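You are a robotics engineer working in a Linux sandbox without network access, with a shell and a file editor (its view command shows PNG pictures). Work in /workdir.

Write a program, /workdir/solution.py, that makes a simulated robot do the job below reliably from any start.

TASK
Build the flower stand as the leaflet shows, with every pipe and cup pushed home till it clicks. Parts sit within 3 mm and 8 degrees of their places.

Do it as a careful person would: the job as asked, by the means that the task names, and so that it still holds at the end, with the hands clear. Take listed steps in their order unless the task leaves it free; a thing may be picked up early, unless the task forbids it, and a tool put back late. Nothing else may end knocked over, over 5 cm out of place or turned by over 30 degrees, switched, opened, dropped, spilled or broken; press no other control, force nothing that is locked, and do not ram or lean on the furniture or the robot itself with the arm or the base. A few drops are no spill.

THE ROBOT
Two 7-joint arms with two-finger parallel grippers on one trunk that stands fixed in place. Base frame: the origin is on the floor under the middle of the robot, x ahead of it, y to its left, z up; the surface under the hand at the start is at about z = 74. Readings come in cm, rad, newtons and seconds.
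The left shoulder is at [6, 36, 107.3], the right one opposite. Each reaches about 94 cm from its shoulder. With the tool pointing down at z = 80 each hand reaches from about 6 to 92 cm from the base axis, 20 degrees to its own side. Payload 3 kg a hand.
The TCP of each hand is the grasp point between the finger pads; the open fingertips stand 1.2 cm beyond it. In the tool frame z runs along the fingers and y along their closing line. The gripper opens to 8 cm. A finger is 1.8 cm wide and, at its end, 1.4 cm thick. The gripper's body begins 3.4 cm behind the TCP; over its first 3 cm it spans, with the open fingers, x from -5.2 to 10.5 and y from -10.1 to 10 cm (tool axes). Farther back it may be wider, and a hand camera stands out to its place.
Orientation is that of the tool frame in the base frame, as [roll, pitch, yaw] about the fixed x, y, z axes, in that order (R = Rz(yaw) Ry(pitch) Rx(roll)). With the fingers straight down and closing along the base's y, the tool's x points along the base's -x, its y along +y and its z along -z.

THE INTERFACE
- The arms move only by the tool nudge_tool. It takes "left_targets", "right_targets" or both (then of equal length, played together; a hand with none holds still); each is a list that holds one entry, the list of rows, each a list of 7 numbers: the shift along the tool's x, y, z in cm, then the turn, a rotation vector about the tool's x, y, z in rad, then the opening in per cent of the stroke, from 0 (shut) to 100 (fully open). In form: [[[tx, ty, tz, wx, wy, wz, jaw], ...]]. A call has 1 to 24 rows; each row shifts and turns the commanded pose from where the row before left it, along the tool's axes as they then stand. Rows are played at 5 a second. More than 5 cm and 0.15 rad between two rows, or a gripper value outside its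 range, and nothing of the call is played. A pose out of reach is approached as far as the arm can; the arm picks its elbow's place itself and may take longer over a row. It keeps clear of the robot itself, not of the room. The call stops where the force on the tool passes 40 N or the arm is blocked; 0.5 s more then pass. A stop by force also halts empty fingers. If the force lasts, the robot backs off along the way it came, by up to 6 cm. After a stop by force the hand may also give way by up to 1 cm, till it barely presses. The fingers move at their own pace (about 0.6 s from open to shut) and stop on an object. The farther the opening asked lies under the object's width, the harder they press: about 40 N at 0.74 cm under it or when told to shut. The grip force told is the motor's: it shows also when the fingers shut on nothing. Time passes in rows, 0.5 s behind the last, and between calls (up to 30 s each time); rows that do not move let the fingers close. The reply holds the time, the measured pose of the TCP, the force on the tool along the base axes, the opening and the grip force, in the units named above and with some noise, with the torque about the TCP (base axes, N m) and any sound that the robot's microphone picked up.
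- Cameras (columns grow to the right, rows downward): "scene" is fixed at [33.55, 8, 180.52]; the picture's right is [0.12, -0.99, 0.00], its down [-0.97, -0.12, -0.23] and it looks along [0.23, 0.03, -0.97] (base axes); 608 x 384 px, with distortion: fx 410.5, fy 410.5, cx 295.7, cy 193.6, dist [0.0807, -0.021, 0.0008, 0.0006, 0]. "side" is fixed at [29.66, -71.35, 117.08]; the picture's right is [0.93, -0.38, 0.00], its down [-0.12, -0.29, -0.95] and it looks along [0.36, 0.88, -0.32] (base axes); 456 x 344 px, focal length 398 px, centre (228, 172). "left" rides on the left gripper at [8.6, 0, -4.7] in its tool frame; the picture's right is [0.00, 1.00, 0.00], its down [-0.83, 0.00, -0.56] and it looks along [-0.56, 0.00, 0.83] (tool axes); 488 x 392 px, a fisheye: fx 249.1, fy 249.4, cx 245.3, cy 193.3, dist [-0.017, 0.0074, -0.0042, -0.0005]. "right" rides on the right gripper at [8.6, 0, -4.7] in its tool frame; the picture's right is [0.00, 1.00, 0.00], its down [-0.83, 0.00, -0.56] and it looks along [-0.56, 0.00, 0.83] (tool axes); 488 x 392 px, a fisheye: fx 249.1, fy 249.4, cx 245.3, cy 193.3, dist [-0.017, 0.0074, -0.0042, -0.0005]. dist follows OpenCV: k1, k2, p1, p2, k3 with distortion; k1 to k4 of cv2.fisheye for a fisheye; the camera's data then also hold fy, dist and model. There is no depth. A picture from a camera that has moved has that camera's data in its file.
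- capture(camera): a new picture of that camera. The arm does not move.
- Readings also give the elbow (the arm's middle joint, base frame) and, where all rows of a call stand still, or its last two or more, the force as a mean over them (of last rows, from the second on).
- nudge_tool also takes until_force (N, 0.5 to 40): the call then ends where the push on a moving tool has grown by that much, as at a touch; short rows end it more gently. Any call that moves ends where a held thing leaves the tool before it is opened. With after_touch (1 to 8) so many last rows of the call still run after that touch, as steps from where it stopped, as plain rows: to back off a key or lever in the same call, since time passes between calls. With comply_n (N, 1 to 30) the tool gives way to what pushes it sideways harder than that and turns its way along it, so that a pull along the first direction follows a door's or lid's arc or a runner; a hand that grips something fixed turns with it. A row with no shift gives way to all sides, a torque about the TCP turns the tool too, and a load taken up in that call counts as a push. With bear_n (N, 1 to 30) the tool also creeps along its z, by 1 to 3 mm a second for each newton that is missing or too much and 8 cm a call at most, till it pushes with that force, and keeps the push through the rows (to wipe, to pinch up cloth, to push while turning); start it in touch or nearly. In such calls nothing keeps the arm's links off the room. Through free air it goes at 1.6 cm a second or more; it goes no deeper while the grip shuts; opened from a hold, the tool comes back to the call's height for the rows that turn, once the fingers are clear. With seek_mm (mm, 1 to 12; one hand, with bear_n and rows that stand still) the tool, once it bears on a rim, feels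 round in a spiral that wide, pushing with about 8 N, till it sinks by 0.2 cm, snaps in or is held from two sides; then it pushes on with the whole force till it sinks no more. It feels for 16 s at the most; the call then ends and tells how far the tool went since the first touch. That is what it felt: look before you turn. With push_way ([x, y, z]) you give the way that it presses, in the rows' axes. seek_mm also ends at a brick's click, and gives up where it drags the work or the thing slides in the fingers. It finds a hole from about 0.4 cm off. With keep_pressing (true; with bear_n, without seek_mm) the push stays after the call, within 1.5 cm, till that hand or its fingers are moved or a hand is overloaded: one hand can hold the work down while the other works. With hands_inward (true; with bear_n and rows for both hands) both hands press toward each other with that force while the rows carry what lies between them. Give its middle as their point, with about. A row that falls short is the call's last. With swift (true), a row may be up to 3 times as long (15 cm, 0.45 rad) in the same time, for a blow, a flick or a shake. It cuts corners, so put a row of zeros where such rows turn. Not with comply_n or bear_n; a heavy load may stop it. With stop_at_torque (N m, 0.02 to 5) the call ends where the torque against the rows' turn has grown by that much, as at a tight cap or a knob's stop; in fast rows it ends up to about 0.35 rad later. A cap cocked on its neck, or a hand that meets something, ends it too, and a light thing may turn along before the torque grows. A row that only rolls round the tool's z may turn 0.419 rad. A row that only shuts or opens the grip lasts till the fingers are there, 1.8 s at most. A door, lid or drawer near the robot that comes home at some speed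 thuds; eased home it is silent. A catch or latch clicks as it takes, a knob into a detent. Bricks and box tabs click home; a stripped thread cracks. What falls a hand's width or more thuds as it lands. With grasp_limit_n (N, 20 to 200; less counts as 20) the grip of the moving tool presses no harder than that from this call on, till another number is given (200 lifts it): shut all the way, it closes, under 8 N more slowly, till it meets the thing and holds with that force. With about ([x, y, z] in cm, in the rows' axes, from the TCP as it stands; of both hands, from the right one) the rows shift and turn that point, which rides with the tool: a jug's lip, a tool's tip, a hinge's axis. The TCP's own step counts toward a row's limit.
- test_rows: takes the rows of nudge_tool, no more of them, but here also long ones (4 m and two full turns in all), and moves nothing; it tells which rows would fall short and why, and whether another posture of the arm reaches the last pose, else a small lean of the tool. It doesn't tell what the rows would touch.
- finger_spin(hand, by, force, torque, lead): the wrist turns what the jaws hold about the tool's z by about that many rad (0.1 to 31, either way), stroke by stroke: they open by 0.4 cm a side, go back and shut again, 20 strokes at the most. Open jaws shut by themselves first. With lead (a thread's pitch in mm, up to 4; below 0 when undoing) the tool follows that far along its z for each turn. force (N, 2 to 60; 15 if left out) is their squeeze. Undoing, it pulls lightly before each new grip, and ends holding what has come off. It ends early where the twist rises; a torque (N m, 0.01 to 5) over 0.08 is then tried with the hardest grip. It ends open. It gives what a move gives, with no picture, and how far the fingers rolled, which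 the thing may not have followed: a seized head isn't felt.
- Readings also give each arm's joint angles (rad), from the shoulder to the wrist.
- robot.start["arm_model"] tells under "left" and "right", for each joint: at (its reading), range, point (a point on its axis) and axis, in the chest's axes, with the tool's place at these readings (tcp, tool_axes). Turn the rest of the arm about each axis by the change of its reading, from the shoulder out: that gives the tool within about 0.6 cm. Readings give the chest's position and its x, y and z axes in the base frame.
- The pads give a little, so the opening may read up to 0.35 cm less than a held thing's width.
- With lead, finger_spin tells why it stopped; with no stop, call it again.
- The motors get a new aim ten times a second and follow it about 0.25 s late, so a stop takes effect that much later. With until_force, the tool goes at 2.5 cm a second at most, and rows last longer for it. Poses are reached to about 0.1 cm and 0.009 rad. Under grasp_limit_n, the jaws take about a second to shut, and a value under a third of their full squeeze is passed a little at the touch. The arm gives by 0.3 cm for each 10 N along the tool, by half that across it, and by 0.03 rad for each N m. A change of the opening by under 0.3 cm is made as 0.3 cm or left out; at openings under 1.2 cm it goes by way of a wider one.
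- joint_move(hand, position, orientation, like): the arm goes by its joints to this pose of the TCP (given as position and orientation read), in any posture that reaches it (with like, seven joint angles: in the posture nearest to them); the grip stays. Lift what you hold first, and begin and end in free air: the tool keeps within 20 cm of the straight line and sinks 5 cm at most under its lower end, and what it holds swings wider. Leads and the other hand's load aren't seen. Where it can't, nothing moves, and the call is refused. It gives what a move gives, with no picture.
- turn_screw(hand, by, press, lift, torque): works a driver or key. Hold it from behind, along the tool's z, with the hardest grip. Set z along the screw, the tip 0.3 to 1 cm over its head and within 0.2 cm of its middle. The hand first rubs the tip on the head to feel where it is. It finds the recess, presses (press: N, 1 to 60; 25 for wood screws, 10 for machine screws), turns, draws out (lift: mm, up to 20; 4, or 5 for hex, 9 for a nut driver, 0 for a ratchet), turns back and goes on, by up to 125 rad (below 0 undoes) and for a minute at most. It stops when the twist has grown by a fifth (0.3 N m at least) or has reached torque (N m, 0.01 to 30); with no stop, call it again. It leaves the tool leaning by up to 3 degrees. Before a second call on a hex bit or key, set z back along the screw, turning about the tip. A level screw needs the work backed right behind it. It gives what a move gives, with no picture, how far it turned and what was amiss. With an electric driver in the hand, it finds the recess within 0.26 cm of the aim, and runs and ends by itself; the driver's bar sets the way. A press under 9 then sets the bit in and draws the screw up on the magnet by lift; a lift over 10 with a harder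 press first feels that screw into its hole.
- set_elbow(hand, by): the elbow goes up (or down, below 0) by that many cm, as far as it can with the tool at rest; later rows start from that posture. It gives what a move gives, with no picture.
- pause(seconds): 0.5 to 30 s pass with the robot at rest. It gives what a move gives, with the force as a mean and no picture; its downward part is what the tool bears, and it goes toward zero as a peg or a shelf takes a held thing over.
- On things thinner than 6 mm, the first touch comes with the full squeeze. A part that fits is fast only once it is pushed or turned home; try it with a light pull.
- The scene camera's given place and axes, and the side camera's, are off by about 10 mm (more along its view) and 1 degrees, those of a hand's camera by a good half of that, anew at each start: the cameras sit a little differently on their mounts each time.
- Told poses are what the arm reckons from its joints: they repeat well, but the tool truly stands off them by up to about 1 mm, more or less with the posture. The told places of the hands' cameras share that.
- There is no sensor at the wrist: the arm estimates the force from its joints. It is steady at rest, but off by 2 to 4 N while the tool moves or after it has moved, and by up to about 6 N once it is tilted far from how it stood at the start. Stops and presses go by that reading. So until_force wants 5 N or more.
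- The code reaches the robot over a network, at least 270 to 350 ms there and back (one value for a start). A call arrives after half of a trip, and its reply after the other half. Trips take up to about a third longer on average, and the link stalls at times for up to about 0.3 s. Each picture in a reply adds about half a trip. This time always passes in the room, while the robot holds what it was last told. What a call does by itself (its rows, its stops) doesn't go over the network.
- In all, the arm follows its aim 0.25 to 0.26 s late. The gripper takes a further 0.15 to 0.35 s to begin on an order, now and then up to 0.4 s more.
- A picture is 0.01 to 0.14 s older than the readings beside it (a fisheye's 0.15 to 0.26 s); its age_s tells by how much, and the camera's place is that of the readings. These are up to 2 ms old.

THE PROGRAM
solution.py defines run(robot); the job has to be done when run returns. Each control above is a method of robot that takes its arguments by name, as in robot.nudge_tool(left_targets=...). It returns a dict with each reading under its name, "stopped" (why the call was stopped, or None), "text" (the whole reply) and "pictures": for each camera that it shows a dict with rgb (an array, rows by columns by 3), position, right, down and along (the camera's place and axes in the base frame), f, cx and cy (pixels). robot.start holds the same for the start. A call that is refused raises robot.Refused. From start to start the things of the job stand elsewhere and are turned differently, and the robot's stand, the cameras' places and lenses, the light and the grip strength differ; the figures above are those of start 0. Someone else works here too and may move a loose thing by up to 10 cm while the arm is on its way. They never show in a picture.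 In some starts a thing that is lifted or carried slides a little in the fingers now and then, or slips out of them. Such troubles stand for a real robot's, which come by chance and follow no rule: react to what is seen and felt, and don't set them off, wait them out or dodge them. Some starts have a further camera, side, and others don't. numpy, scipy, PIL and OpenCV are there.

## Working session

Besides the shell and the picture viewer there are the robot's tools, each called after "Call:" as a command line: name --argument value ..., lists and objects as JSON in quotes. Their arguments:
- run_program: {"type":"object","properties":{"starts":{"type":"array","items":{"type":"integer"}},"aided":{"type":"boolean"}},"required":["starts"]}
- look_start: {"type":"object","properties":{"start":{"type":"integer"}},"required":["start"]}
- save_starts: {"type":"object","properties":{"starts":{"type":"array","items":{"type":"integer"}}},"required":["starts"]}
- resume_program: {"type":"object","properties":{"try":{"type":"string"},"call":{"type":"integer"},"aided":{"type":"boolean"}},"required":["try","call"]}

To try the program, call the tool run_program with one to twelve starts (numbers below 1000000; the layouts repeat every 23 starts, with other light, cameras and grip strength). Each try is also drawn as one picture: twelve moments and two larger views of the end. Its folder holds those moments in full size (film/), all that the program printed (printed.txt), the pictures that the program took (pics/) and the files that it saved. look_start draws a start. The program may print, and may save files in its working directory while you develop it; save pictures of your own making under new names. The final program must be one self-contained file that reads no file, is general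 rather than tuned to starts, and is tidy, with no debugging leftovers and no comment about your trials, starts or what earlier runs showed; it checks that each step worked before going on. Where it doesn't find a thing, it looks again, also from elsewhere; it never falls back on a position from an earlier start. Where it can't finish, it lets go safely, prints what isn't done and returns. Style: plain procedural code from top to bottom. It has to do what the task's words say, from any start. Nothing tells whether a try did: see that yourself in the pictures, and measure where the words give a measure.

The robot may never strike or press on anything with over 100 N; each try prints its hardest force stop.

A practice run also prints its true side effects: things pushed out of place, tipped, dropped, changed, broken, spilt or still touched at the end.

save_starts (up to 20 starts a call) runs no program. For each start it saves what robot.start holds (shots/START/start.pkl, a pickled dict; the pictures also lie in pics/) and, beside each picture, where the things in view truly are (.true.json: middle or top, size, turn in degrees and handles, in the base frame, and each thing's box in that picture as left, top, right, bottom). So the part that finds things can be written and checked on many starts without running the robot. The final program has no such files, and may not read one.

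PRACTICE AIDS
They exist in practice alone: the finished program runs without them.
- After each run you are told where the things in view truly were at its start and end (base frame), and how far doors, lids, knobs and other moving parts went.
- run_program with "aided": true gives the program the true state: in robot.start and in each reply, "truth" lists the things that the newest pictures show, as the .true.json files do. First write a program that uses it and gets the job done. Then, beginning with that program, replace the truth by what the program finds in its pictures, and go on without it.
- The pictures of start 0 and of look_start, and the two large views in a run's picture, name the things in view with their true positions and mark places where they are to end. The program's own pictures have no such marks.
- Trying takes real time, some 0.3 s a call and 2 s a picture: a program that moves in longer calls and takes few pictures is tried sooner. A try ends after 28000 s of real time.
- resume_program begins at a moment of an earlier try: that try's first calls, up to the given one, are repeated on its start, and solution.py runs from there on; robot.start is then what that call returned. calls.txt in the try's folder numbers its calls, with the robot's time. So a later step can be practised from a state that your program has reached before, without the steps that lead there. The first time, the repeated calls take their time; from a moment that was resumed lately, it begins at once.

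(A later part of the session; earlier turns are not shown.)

```bash
cd /workdir; awk '$1>=600 && $1<=720' runs/019_start266/moves.txt | cut -c1-200 | head -70; ls runs/019_start266 runs/019_start266/film
```

```text
600.8 l rows 15 uf 7  p [61.93, -9.2, 80.09] F [-1.2, 3.8, -1.7] w 5.62 q [ 0.62  0.8   0.09  1.69 -1.57  0.5  -1.08]
602.5 l rows 13 uf 6 STOP p [61.91, -9.17, 79.97] F [-0.5, 4.3, -1.5] w 5.62 q [ 0.63  0.8   0.09  1.69 -1.57  0.5  -1.08]
604.1 l rows 2 uf None  p [61.93, -9.17, 79.97] F [-0.8, 4.4, 0.9] w 7.22 q [ 0.63  0.8   0.09  1.69 -1.57  0.5  -1.08]
606.2 l rows 6 uf None  p [61.87, -9.18, 86.98] F [-1.2, 2.6, -0.4] w 7.22 q [ 0.6   0.66  0.13  1.77 -1.45  0.52 -1.22]
615.0 l rows 24 uf None  p [50.99, 51.49, 103.68] F [-0.9, -0.2, -0.4] w 7.22 q [-0.03 -0.21 -0.24  2.4  -0.33  0.9  -0.31]
617.8 l rows 6 uf None  p [42.06, 55.99, 104.15] F [0.2, -0.6, -1.0] w 7.22 q [-0.16 -0.4  -0.33  2.55 -0.15  0.98 -0.04]
623.2 r rows 21 uf None  p [81.36, -39.81, 84.38] F [-0.1, 1.2, 1.5] w 2.92 q [-0.23  0.85  0.32  1.51 -1.28  0.8  -1.28]
631.4 r rows 23 uf None  p [77.65, -37.61, 85.02] F [0.5, 1.7, -1.0] w 4.02 q [-0.31  0.82  0.36  1.48 -0.34  0.9   0.68]
634.2 r rows 2 uf None  p [77.65, -37.59, 85.01] F [0.5, 1.8, -1.2] w 0.0 q [-0.31  0.82  0.36  1.48 -0.34  0.9   0.68]
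639.8 r rows 24 uf 6  p [77.61, -37.61, 77.78] F [-0.5, 1.7, 1.8] w 0.0 q [-0.28  0.93  0.32  1.48 -0.42  0.76  0.74]
640.9 r rows 1 uf 6  p [77.62, -37.62, 77.76] F [-2.7, 1.6, 5.2] w 0.0 q [-0.28  0.93  0.32  1.48 -0.42  0.75  0.74]
643.9 r rows 11 uf 12  p [79.5, -38.62, 77.73] F [-2.9, 2.9, 4.4] w 0.0 q [-0.27  0.99  0.32  1.37 -0.4   0.81  0.7 ]
645.9 r rows 6 uf None  p [79.48, -38.73, 84.5] F [0.4, 0.3, 0.4] w 0.0 q [-0.29  0.87  0.34  1.41 -0.36  0.89  0.69]
649.6 r rows 12 uf None  p [52.66, -17.97, 96.46] F [-1.1, 0.6, -0.9] w 8.0 q [-0.36  0.17  0.74  2.16 -0.09  1.1   0.2 ]
652.9 r rows 7 uf None  p [70.68, -17.76, 96.35] F [-0.7, 0.8, -0.4] w 8.0 q [-0.13  0.72  0.56  1.36 -0.31  1.41  0.26]
656.0 r rows 7 uf None  p [70.75, -35.14, 96.47] F [-0.1, 1.6, -1.5] w 8.0 q [-0.38  0.61  0.5   1.52 -0.26  1.34  0.17]
659.2 r rows 7 uf None  p [52.81, -35.13, 96.47] F [-0.3, 2.6, 0.0] w 8.0 q [-0.56  0.04  0.58  2.28 -0.02  1.07  0.04]
662.3 r rows 7 uf None  p [53.13, -53.36, 96.43] F [0.1, 0.8, -1.5] w 8.0 q [-0.7   0.14  0.37  2.15 -0.08  1.1  -0.03]
665.5 r rows 7 uf None  p [71.0, -53.35, 96.4] F [0.2, 0.3, -2.1] w 8.0 q [-0.53  0.68  0.38  1.36 -0.24  1.4   0.06]
669.2 r rows 10 uf None  p [42.0, -56.05, 103.94] F [1.1, 1.9, -0.7] w 8.0 q [-0.78 -0.39  0.26  2.56  0.12  0.96 -0.25]
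672.6 l rows 11 uf None  p [53.63, 28.22, 96.32] F [-2.3, 1.0, -1.1] w 8.0 q [ 0.17  0.08 -0.01  2.22  0.02  1.09  0.04]
675.8 l rows 7 uf None  p [71.75, 28.1, 96.51] F [-1.6, -0.2, 0.8] w 8.0 q [ 0.14  0.6  -0.02  1.44  0.01  1.35  0.02]
679.1 l rows 7 uf None  p [71.88, 10.54, 96.63] F [-1.3, -0.6, 0.6] w 8.0 q [ 0.32  0.78  0.06  1.13 -0.01  1.47  0.12]
682.3 l rows 7 uf None  p [53.86, 10.73, 96.51] F [0.4, -0.4, -0.1] w 8.0 q [0.36 0.23 0.12 2.02 0.01 1.13 0.14]
685.2 l rows 6 uf None  p [53.96, -5.9, 96.41] F [-0.6, -0.2, -0.2] w 8.0 q [ 0.56  0.52  0.17  1.58 -0.02  1.29  0.23]
688.2 l rows 6 uf None  p [68.4, -4.58, 95.71] F [0.1, -0.1, 0.5] w 8.0 q [ 0.51  0.8   0.1   1.16 -0.07  1.26  0.21]
710.0 l rows 23 uf None  p [41.78, 55.97, 103.93] F [1.1, -0.6, -0.5] w 8.0 q [-0.18 -0.4  -0.32  2.55 -0.14  0.98 -0.04]
714.4 r rows 16 uf None  p [83.04, -39.74, 84.38] F [-0.8, 2.4, 1.4] w 2.92 q [-0.09  0.86  0.11  1.44 -0.8   0.64  1.45]
718.9 r rows 4 uf None  p [83.38, -40.01, 83.92] F [-0.6, 0.3, 0.2] w 3.31 q [-0.23  0.96  0.3   1.28 -0.54  0.84  1.13]
runs/019_start266:
calls.txt
film
film.png
moves.txt
notes.txt
pics
printed.txt
solution.py
start.pkl
views.pkl

runs/019_start266/film:
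00_0s.png
01_38s.png
02_86s.png
03_124s.png
04_178s.png
05_229s.png
06_325s.png
07_403s.png
08_564s.png
09_783s.png
10_870s.png
11_1005s.png
```

View /workdir/runs/019_start266/film.png

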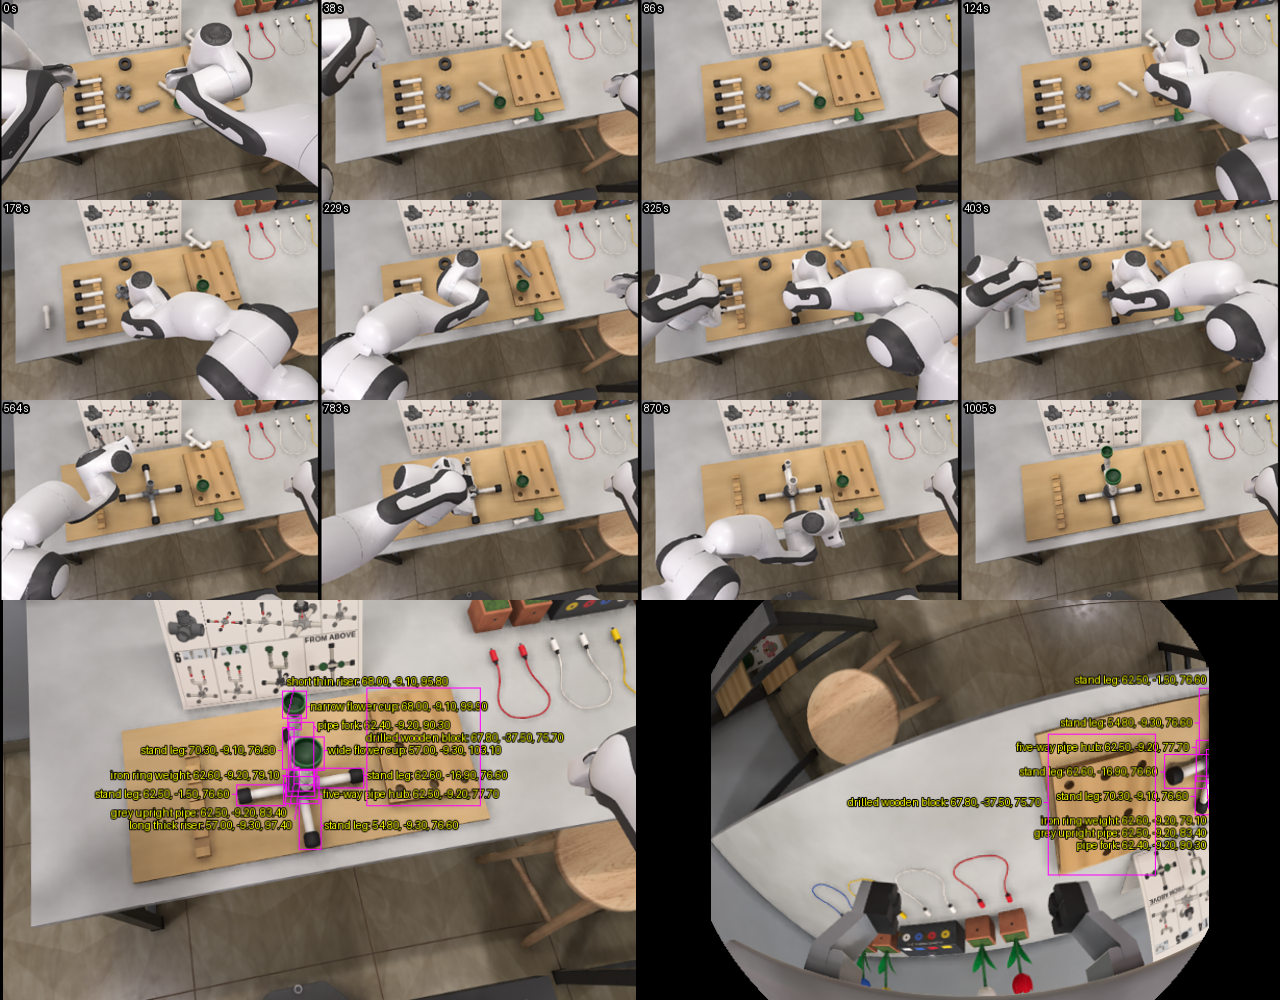

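```bash
cd /workdir; cat dev/p2_shapes.py; cat tmp/v.py
```

```text
# ---------------------------------------------------------------- the things of the job (cm)

DEPTH = 1.8
VOXEL = 0.1


def lathe(profile, colour, origin=(0, 0, 0), axis=Z):
    """A solid of revolution; the profile lists (height, radius) along the outside and on into a bore."""
    return frame(align(Z, np.array(axis, float)), origin), np.array(profile, float), colour


def spigot(r):
    return [(0, 0), (0, r - 0.1), (0.15, r)]


def socket(end, r):
    return [(end - 2.2, r + 0.35), (end, r + 0.35), (end, r + 0.03), (end - DEPTH, r + 0.03), (end - DEPTH, 0)]


def pipe(length, r, colour):
    return [lathe(spigot(r) + [(length - 2.6, r)] + socket(length, r), colour)]


def cup(r, rim):
    return [lathe(spigot(r) + [(DEPTH, r), (DEPTH, r + 0.35), (2.3, r + 0.35), (3.8, rim), (5.2, rim), (5.2, rim - 0.25),
                               (3.9, rim - 0.25), (3.0, 0)], "green")]


def ball(r, colour):
    a = np.linspace(0, math.pi, 13)
    return lathe(np.column_stack([-r * np.cos(a), r * np.sin(a)]), colour)


def rod(a, b, r, colour):
    return lathe([(0, r), (math.dist(a, b), r)], colour, a, np.subtract(b, a))


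def fork_arm(side, r):
    bend = [(0, 0, 4)] + [(side * (4.3 + 1.2 * math.sin(a)), 0, 5.2 - 1.2 * math.cos(a)) for a in np.linspace(0, math.pi / 2, 6)]
    return ([rod(a, b, 1.0, "white") for a, b in zip(bend, bend[1:])]
            + [lathe([(5.2, 1.0), (5.4, 1.0)] + socket(8.0, r), "white", (5.5 * side, 0, 0))])


def around(radius, step):
    n = max(8, round(2 * math.pi * radius / step))
    a = np.arange(n) * 2 * math.pi / n
    return np.column_stack([np.cos(a), np.sin(a), 0 * a])


def between(a, b, step):
    n = max(1, round(math.dist(a, b) / step))
    return a + (np.arange(n)[:, None] + 0.5) / n * np.subtract(b, a)


def table_of(*columns):
    n = max(len(c) for c in columns if np.ndim(c) == 2)
    return np.hstack([np.broadcast_to(c, (n, np.shape(c)[-1])) for c in columns])


def turned_shape(*pieces):
    """Flank and crease samples for outlines, a voxel solid for sight lines, and skin points for clearances."""
    flanks, creases, skin = [], [], []
    for T, profile, _ in pieces:
        R, steps = T[:3, :3], np.diff(profile, axis=0)
        normals = unit(steps[:, ::-1] * [-1, 1])
        for i, normal in enumerate(normals):
            if normal[1] > 0.2:
                hr = between(profile[i], profile[i + 1], 0.25)
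                flanks.append(table_of(carry(T, hr[:, :1] * Z), R[:, 2], hr[:, 1:], normal))
            if normal[1] > -0.2:
                skin += [carry(T, h * Z + r * around(r, 0.5)) for h, r in between(profile[i], profile[i + 1], 0.5)]
            h, r = profile[i]
            if i and steps[i - 1, 0] * steps[i, 1] < steps[i - 1, 1] * steps[i, 0]:
                out = around(r, 0.25)
                faces = [(n[0] * Z + n[1] * out) @ R.T for n in normals[i - 1:i + 1]]
                creases.append(table_of(carry(T, h * Z + r * out), np.cross(Z, out) @ R.T, *faces, [normal[1] < -0.9]))
    skin = np.vstack(skin)
    low = skin.min(0) - 3 * VOXEL
    cells = np.moveaxis(np.indices(np.ceil((skin.max(0) - low) / VOXEL).astype(int) + 3), 0, -1) * VOXEL + low
    solid, core = np.zeros(cells.shape[:3], bool), {}
    for T, profile, colour in pieces:
        section = np.zeros((800, 400), np.uint8)
        closed = np.vstack([profile, profile[[-1, 0]] * [1, 0]])
        cv2.fillPoly(section, [np.int32(np.round(closed[:, ::-1] * 50 + [0, 150]))], 1)
        depth = cv2.distanceTransform(section, cv2.DIST_L2, 5) / 50
        local = carry(inverse(T), cells)
        depth = depth[np.clip(np.int32(local[..., 2] * 50 + 150.5), 0, 799),
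                      np.minimum(np.int32(np.hypot(local[..., 0], local[..., 1]) * 50 + 0.5), 399)]
        solid |= depth > 0.1
        core.setdefault(colour, []).append(cells[depth > min(0.5, 0.8 * depth.max())])
    return dict(flanks=np.vstack(flanks), creases=np.vstack(creases), skin=skin, solid=solid, low=low,
                core={colour: np.vstack(points) for colour, points in core.items()})


def slab_shape(size, holes=()):
    """The edges of a wooden slab, and of the holes (x, y, radius) in its top."""
    half, creases = np.array(size) / 2, []
    for i, j, k in ((0, 1, 2), (1, 2, 0), (2, 0, 1)):
        for a in (-np.eye(3)[j], np.eye(3)[j]):
            for b in (-np.eye(3)[k], np.eye(3)[k]):
                along = np.eye(3)[i]
                creases.append(table_of(between((a + b - along) * half, (a + b + along) * half, 0.7), along, a, b, [0]))
    for x, y, r in holes:
        out = around(r, 0.25)
        creases.append(table_of([x, y, half[2]] + r * out, np.cross(Z, out), Z, -out, [1]))
    creases = np.vstack(creases)
    border = creases[creases[:, 2] > 0.9 * half[2], :3]
    return dict(flanks=np.zeros((0, 9)), creases=creases, half=half, holes=holes, skin=creases[:, :3],
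                core={"wood": np.clip(border, 1.2 - half, half - 1.2) * [1, 1, 0]})


def fingers_shape():
    """The edges of the open fingers that the hand's own camera sees."""
    lines = [((0.6, 4.15, 1.17), (0.6, 4.8, 1.17)), ((0.88, 4.94, -0.4), (0.88, 4.94, 0.8)),
             ((0.7, 4.85, -0.53), (-0.7, 4.85, -0.53)), ((-0.88, 4.1, -0.53), (-0.88, 4.7, -0.53)),
             ((-0.88, 4.0, -0.4), (-0.88, 4.0, 0.0)), ((0.88, 5.43, -0.4), (0.88, 5.43, 0.8)),
             ((0.9, 5.65, -0.75), (1.04, 6.45, -2.05)), ((1.05, 6.55, -2.4), (1.05, 6.55, -3.1))]
    lines = np.vstack([lines, np.array(lines) * [1, -1, 1]])
    creases = np.vstack([table_of(between(a, b, 0.1), unit(b - a), X, Z, [1]) for a, b in lines])
    return dict(flanks=np.zeros((0, 9)), creases=creases, skin=creases[:, :3])


SHAPES = {
    "fingers": fingers_shape(),
    "board": slab_shape((35, 76, 0.9)),
    "block": slab_shape((25.6, 19.6, 1.6), [(-10, -7.2, 0.85), (-10, -0.5, 1.05), (-10, 7, 1.05),
                                            (0, -5, 0.85), (0, 5, 1.05), (10, 1, 1.05)]),
    "rest": slab_shape((24.6, 3.0, 1.5)),
    "leaflet": slab_shape((35, 47, 1.0)),
    "hub": turned_shape(ball(1.7, "grey"), lathe([(1.0, 1.35)] + socket(3.9, 1.0), "grey"),
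                        *[lathe([(1.0, 1.35)] + socket(3.6, 1.0), "grey", axis=turn(Z, a) @ X) for a in (0, 90, 180, 270)]),
    "leg": turned_shape(lathe(spigot(1.0) + [(9.3, 1.0)], "white"),
                        lathe([(9.0, 0), (9.0, 1.4), (9.3, 1.7), (11.5, 1.7), (11.8, 1.4), (11.8, 0)], "dark")),
    "upright": turned_shape(*pipe(9.3, 1.0, "grey")),
    "ring": turned_shape(lathe([(0, 2), (0, 2.9), (2, 2.9), (2, 1.5), (0, 1.5), (0, 2)], "dark")),
    "fork": turned_shape(lathe(spigot(1.0) + [(DEPTH, 1.0), (DEPTH, 1.3), (4.0, 1.3)], "white"),
                         *fork_arm(1, 1.0), *fork_arm(-1, 0.8)),
    "long riser": turned_shape(*pipe(9.8, 1.0, "white")),
    "short riser": turned_shape(*pipe(6.6, 0.8, "white")),
    "wide cup": turned_shape(*cup(1.0, 2.6)),
    "narrow cup": turned_shape(*cup(0.8, 2.0)),
}

# How each thing can rest on a level surface: its lean from upright, its roll about its own axis,
# and the turn that brings it onto itself.
RESTS = {
    "board": [(0, 0, 180)], "block": [(0, 0, 360)],
    "hub": [(0, 0, 90)], "leg": [(89, 0, 360)], "ring": [(0, 0, 1)],
    "upright": [(87, 0, 360)], "long riser": [(87, 0, 360)], "short riser": [(85, 0, 360)],
    "fork": [(0, 0, 360), (91, 90, 360), (91, -90, 360)],
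    "wide cup": [(0, 0, 1), (67, 0, 360), (90, 0, 360), (180, 0, 1)],
    "narrow cup": [(0, 0, 1), (72, 0, 360), (90, 0, 360), (180, 0, 1)],
}
# Further leans and rolls, for a part that lies over an edge or on another thing.
LEANS = {
    "hub": [(17, 0), (20, 45), (60, 45), (180, 0)], "ring": [(12, 0), (25, 0)], "fork": [(78, 90), (78, -90), (103, 90), (103, -90)],
    **{name: [(77, 0), (98, 0), (66, 0), (109, 0)] for name in ("leg", "upright", "long riser", "short riser")},
    **{name: [(55, 0), (80, 0), (103, 0), (165, 0)] for name in ("wide cup", "narrow cup")},
}
LEGS = ["leg 1", "leg 2", "leg 3", "leg 4"]
PARTS = ["hub"] + LEGS + ["upright", "ring", "fork", "long riser", "short riser", "wide cup", "narrow cup"]
FIXTURES = ["board", "block", "rest", "leaflet"]


def kind_of(name):
    return name.rstrip(" 1234")


def shape_of(name):
    return SHAPES[kind_of(name)]


def middle_of(name):
    skin = shape_of(name)["skin"]
    return (skin.min(0) + skin.max(0)) / 2


def resting(name, lean, roll):
    """The pose in which a thing rests on the plane z = 0 with its middle over the origin."""
    R = turn(Y, lean) @ turn(Z, roll)
    return frame(R, -(R @ middle_of(name)) * [1, 1, 0] - Z * (shape_of(name)["creases"][:, :3] @ R[2]).min())
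exec(open('/workdir/dev/lib.py').read())
out=[]
for a in sys.argv[1:]:
    run,ns=a.split(':'); L=load_views(run)
    for n in ns.split(','):
        n=int(n); restore(L[n]); v=view_of(L[n]); im=overlay(v,1.3); cv2.putText(im,'%s v%d'%(run[-3:],n),(10,25),0,.8,(255,255,0),2); out.append(im)
tile(out,'/workdir/tmp/a.png',min(3,len(out)) if len(out)!=4 else 2)
```

```bash
cd /workdir; cat dev/p7_move.py; export OMP_NUM_THREADS=1; python3 tmp/v.py 019_start266:58,59,72 2>&1 | tail -3
```

```text
# ---------------------------------------------------------------- moving the arms

JAWS = {hand: 8.0 for hand in HANDS}


def require(condition, trouble):
    if not condition:
        raise RuntimeError(trouble)


def take_readings(reply):
    STATE.update(reply)
    STATE["clicks"] += sum("heard" in line and ("snap" in line or "click" in line) for line in reply["text"].splitlines())


def rows_through(hand, poses, step, swing):
    """Rows that lead the tool through the poses at an even pace, none longer than step (cm) or swing (rad)."""
    poses = [tool(hand), *poses]
    moves = [(b[:3, 3] - a[:3, 3], rotvec(a[:3, :3].T @ b[:3, :3])) for a, b in zip(poses, poses[1:])]
    marks = np.cumsum([0] + [max(np.linalg.norm(shift) / step, np.linalg.norm(spin) / swing, 1e-6) for shift, spin in moves])
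    rows, last = [], poses[0]
    for share in np.interp(np.linspace(0, marks[-1], math.ceil(marks[-1]) + 1)[1:], marks, np.arange(len(marks))):
        i = min(int(share), len(moves) - 1)
        pose = shifted(poses[i] @ twist(np.r_[0, 0, 0, moves[i][1] * (share - i)]), moves[i][0] * (share - i))
        change, last = inverse(last) @ pose, pose
        rows.append([*change[:3, 3].tolist(), *rotvec(change[:3, :3]).tolist(), JAWS[hand] / 0.08])
    return rows


def play(robot, hand, rows, until_force=None):
    """Plays rows. Tells whether they ended early at the force asked; any other stop is a trouble."""
    for i in range(0, len(rows), 24):
        options = {"until_force": until_force} if until_force else {}
        take_readings(robot.nudge_tool(**{hand + "_targets": [rows[i:i + 24]]}, **options))
        if STATE["stopped"]:
            require(until_force and "as was asked" in STATE["stopped"], "the %s arm %s" % (hand, STATE["stopped"]))
            return True
    return False


def still(hand):
    return [[0.0] * 6 + [JAWS[hand] / 0.08]]


def move(robot, hand, goal, step=1.5, until_force=None):
    return play(robot, hand, rows_through(hand, [goal], step, 0.06) + still(hand), until_force)


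def set_jaws(robot, hand, opening):
    JAWS[hand] = min(float(opening), 8.0)
    play(robot, hand, still(hand) * 2)


def in_reach(robot, hand, poses):
    coarse = max(1.0, len(rows_through(hand, poses, 6, 0.2)) / 23)
    return "fall short" not in robot.test_rows(**{hand + "_targets": [rows_through(hand, poses, 6 * coarse, 0.2 * coarse)]})["text"]


def travel(robot, hand, goal):
    """Takes the tool to the goal by a way that keeps the arm and its load clear of everything known."""
    q_goal, reached = solve_joints(hand, goal[None])
    if not reached[0]:
        q_goal, reached = solve_joints(hand, goal[None], solve_joints(hand, shifted(goal, -HOVER * Z)[None])[0])
    require(reached[0], "a pose is out of the %s arm's reach" % hand)
    width = max(STATE[hand + "_gripper_width"], JAWS[hand])
    for poses in itertools.islice(find_way(hand, goal, q_goal[0], width), 12):
        if in_reach(robot, hand, poses):
            play(robot, hand, rows_through(hand, poses, 3.5, 0.13) + still(hand))
            require(near(tool(hand), goal, 1.5, 5), "the %s arm fell short" % hand)
            return
    require(False, "the %s arm has no clear way" % hand)


def park(robot, hand):
    """Takes an empty hand out of the other's way, to its own side."""
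    side = np.sign(ARMS[hand]["points"][0, 1])
    goal = frame(down(20 * side), [42, 56 * side, 104])
    if not load_of(hand) and not near(tool(hand), goal, 1.5, 5):
        travel(robot, hand, goal)


def look(robot, hand):
    return make_view(hand, robot.capture(camera=hand)["pictures"][hand], STATE)


def look_at(robot, hand, target, distance):
    """A view of a spot from about above it, from the nearest pose that is free."""
    out = target - ARMS[hand]["points"][0]
    azimuth, poses, costs = math.degrees(math.atan2(out[1], out[0])), [], []
    for yaw, pitch, back, farther in itertools.product((0, -35, 35), (14, 4, -6, -16), (0, 6, 12, 20), (0, 7, 14)):
        R = down(0.7 * azimuth + yaw, pitch)
        eye = target - back * unit(out * [1, 1, 0]) - (distance + farther) * R @ MOUNTS[hand][:3, 2]
        poses.append(frame(R, eye - R @ MOUNTS[hand][:3, 3]))
        costs.append(abs(yaw) / 70 + (14 - pitch) / 30 + back / 8 + farther / 8)
    costs = costs + pose_costs(hand, np.array(poses), 8.0, obstacles(arm=other(hand)), least=4)[0]
    require(np.isfinite(costs.min()), "the %s hand finds no place to look from" % hand)
    JAWS[hand] = 8.0
    travel(robot, hand, poses[costs.argmin()])
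    return look(robot, hand)
```

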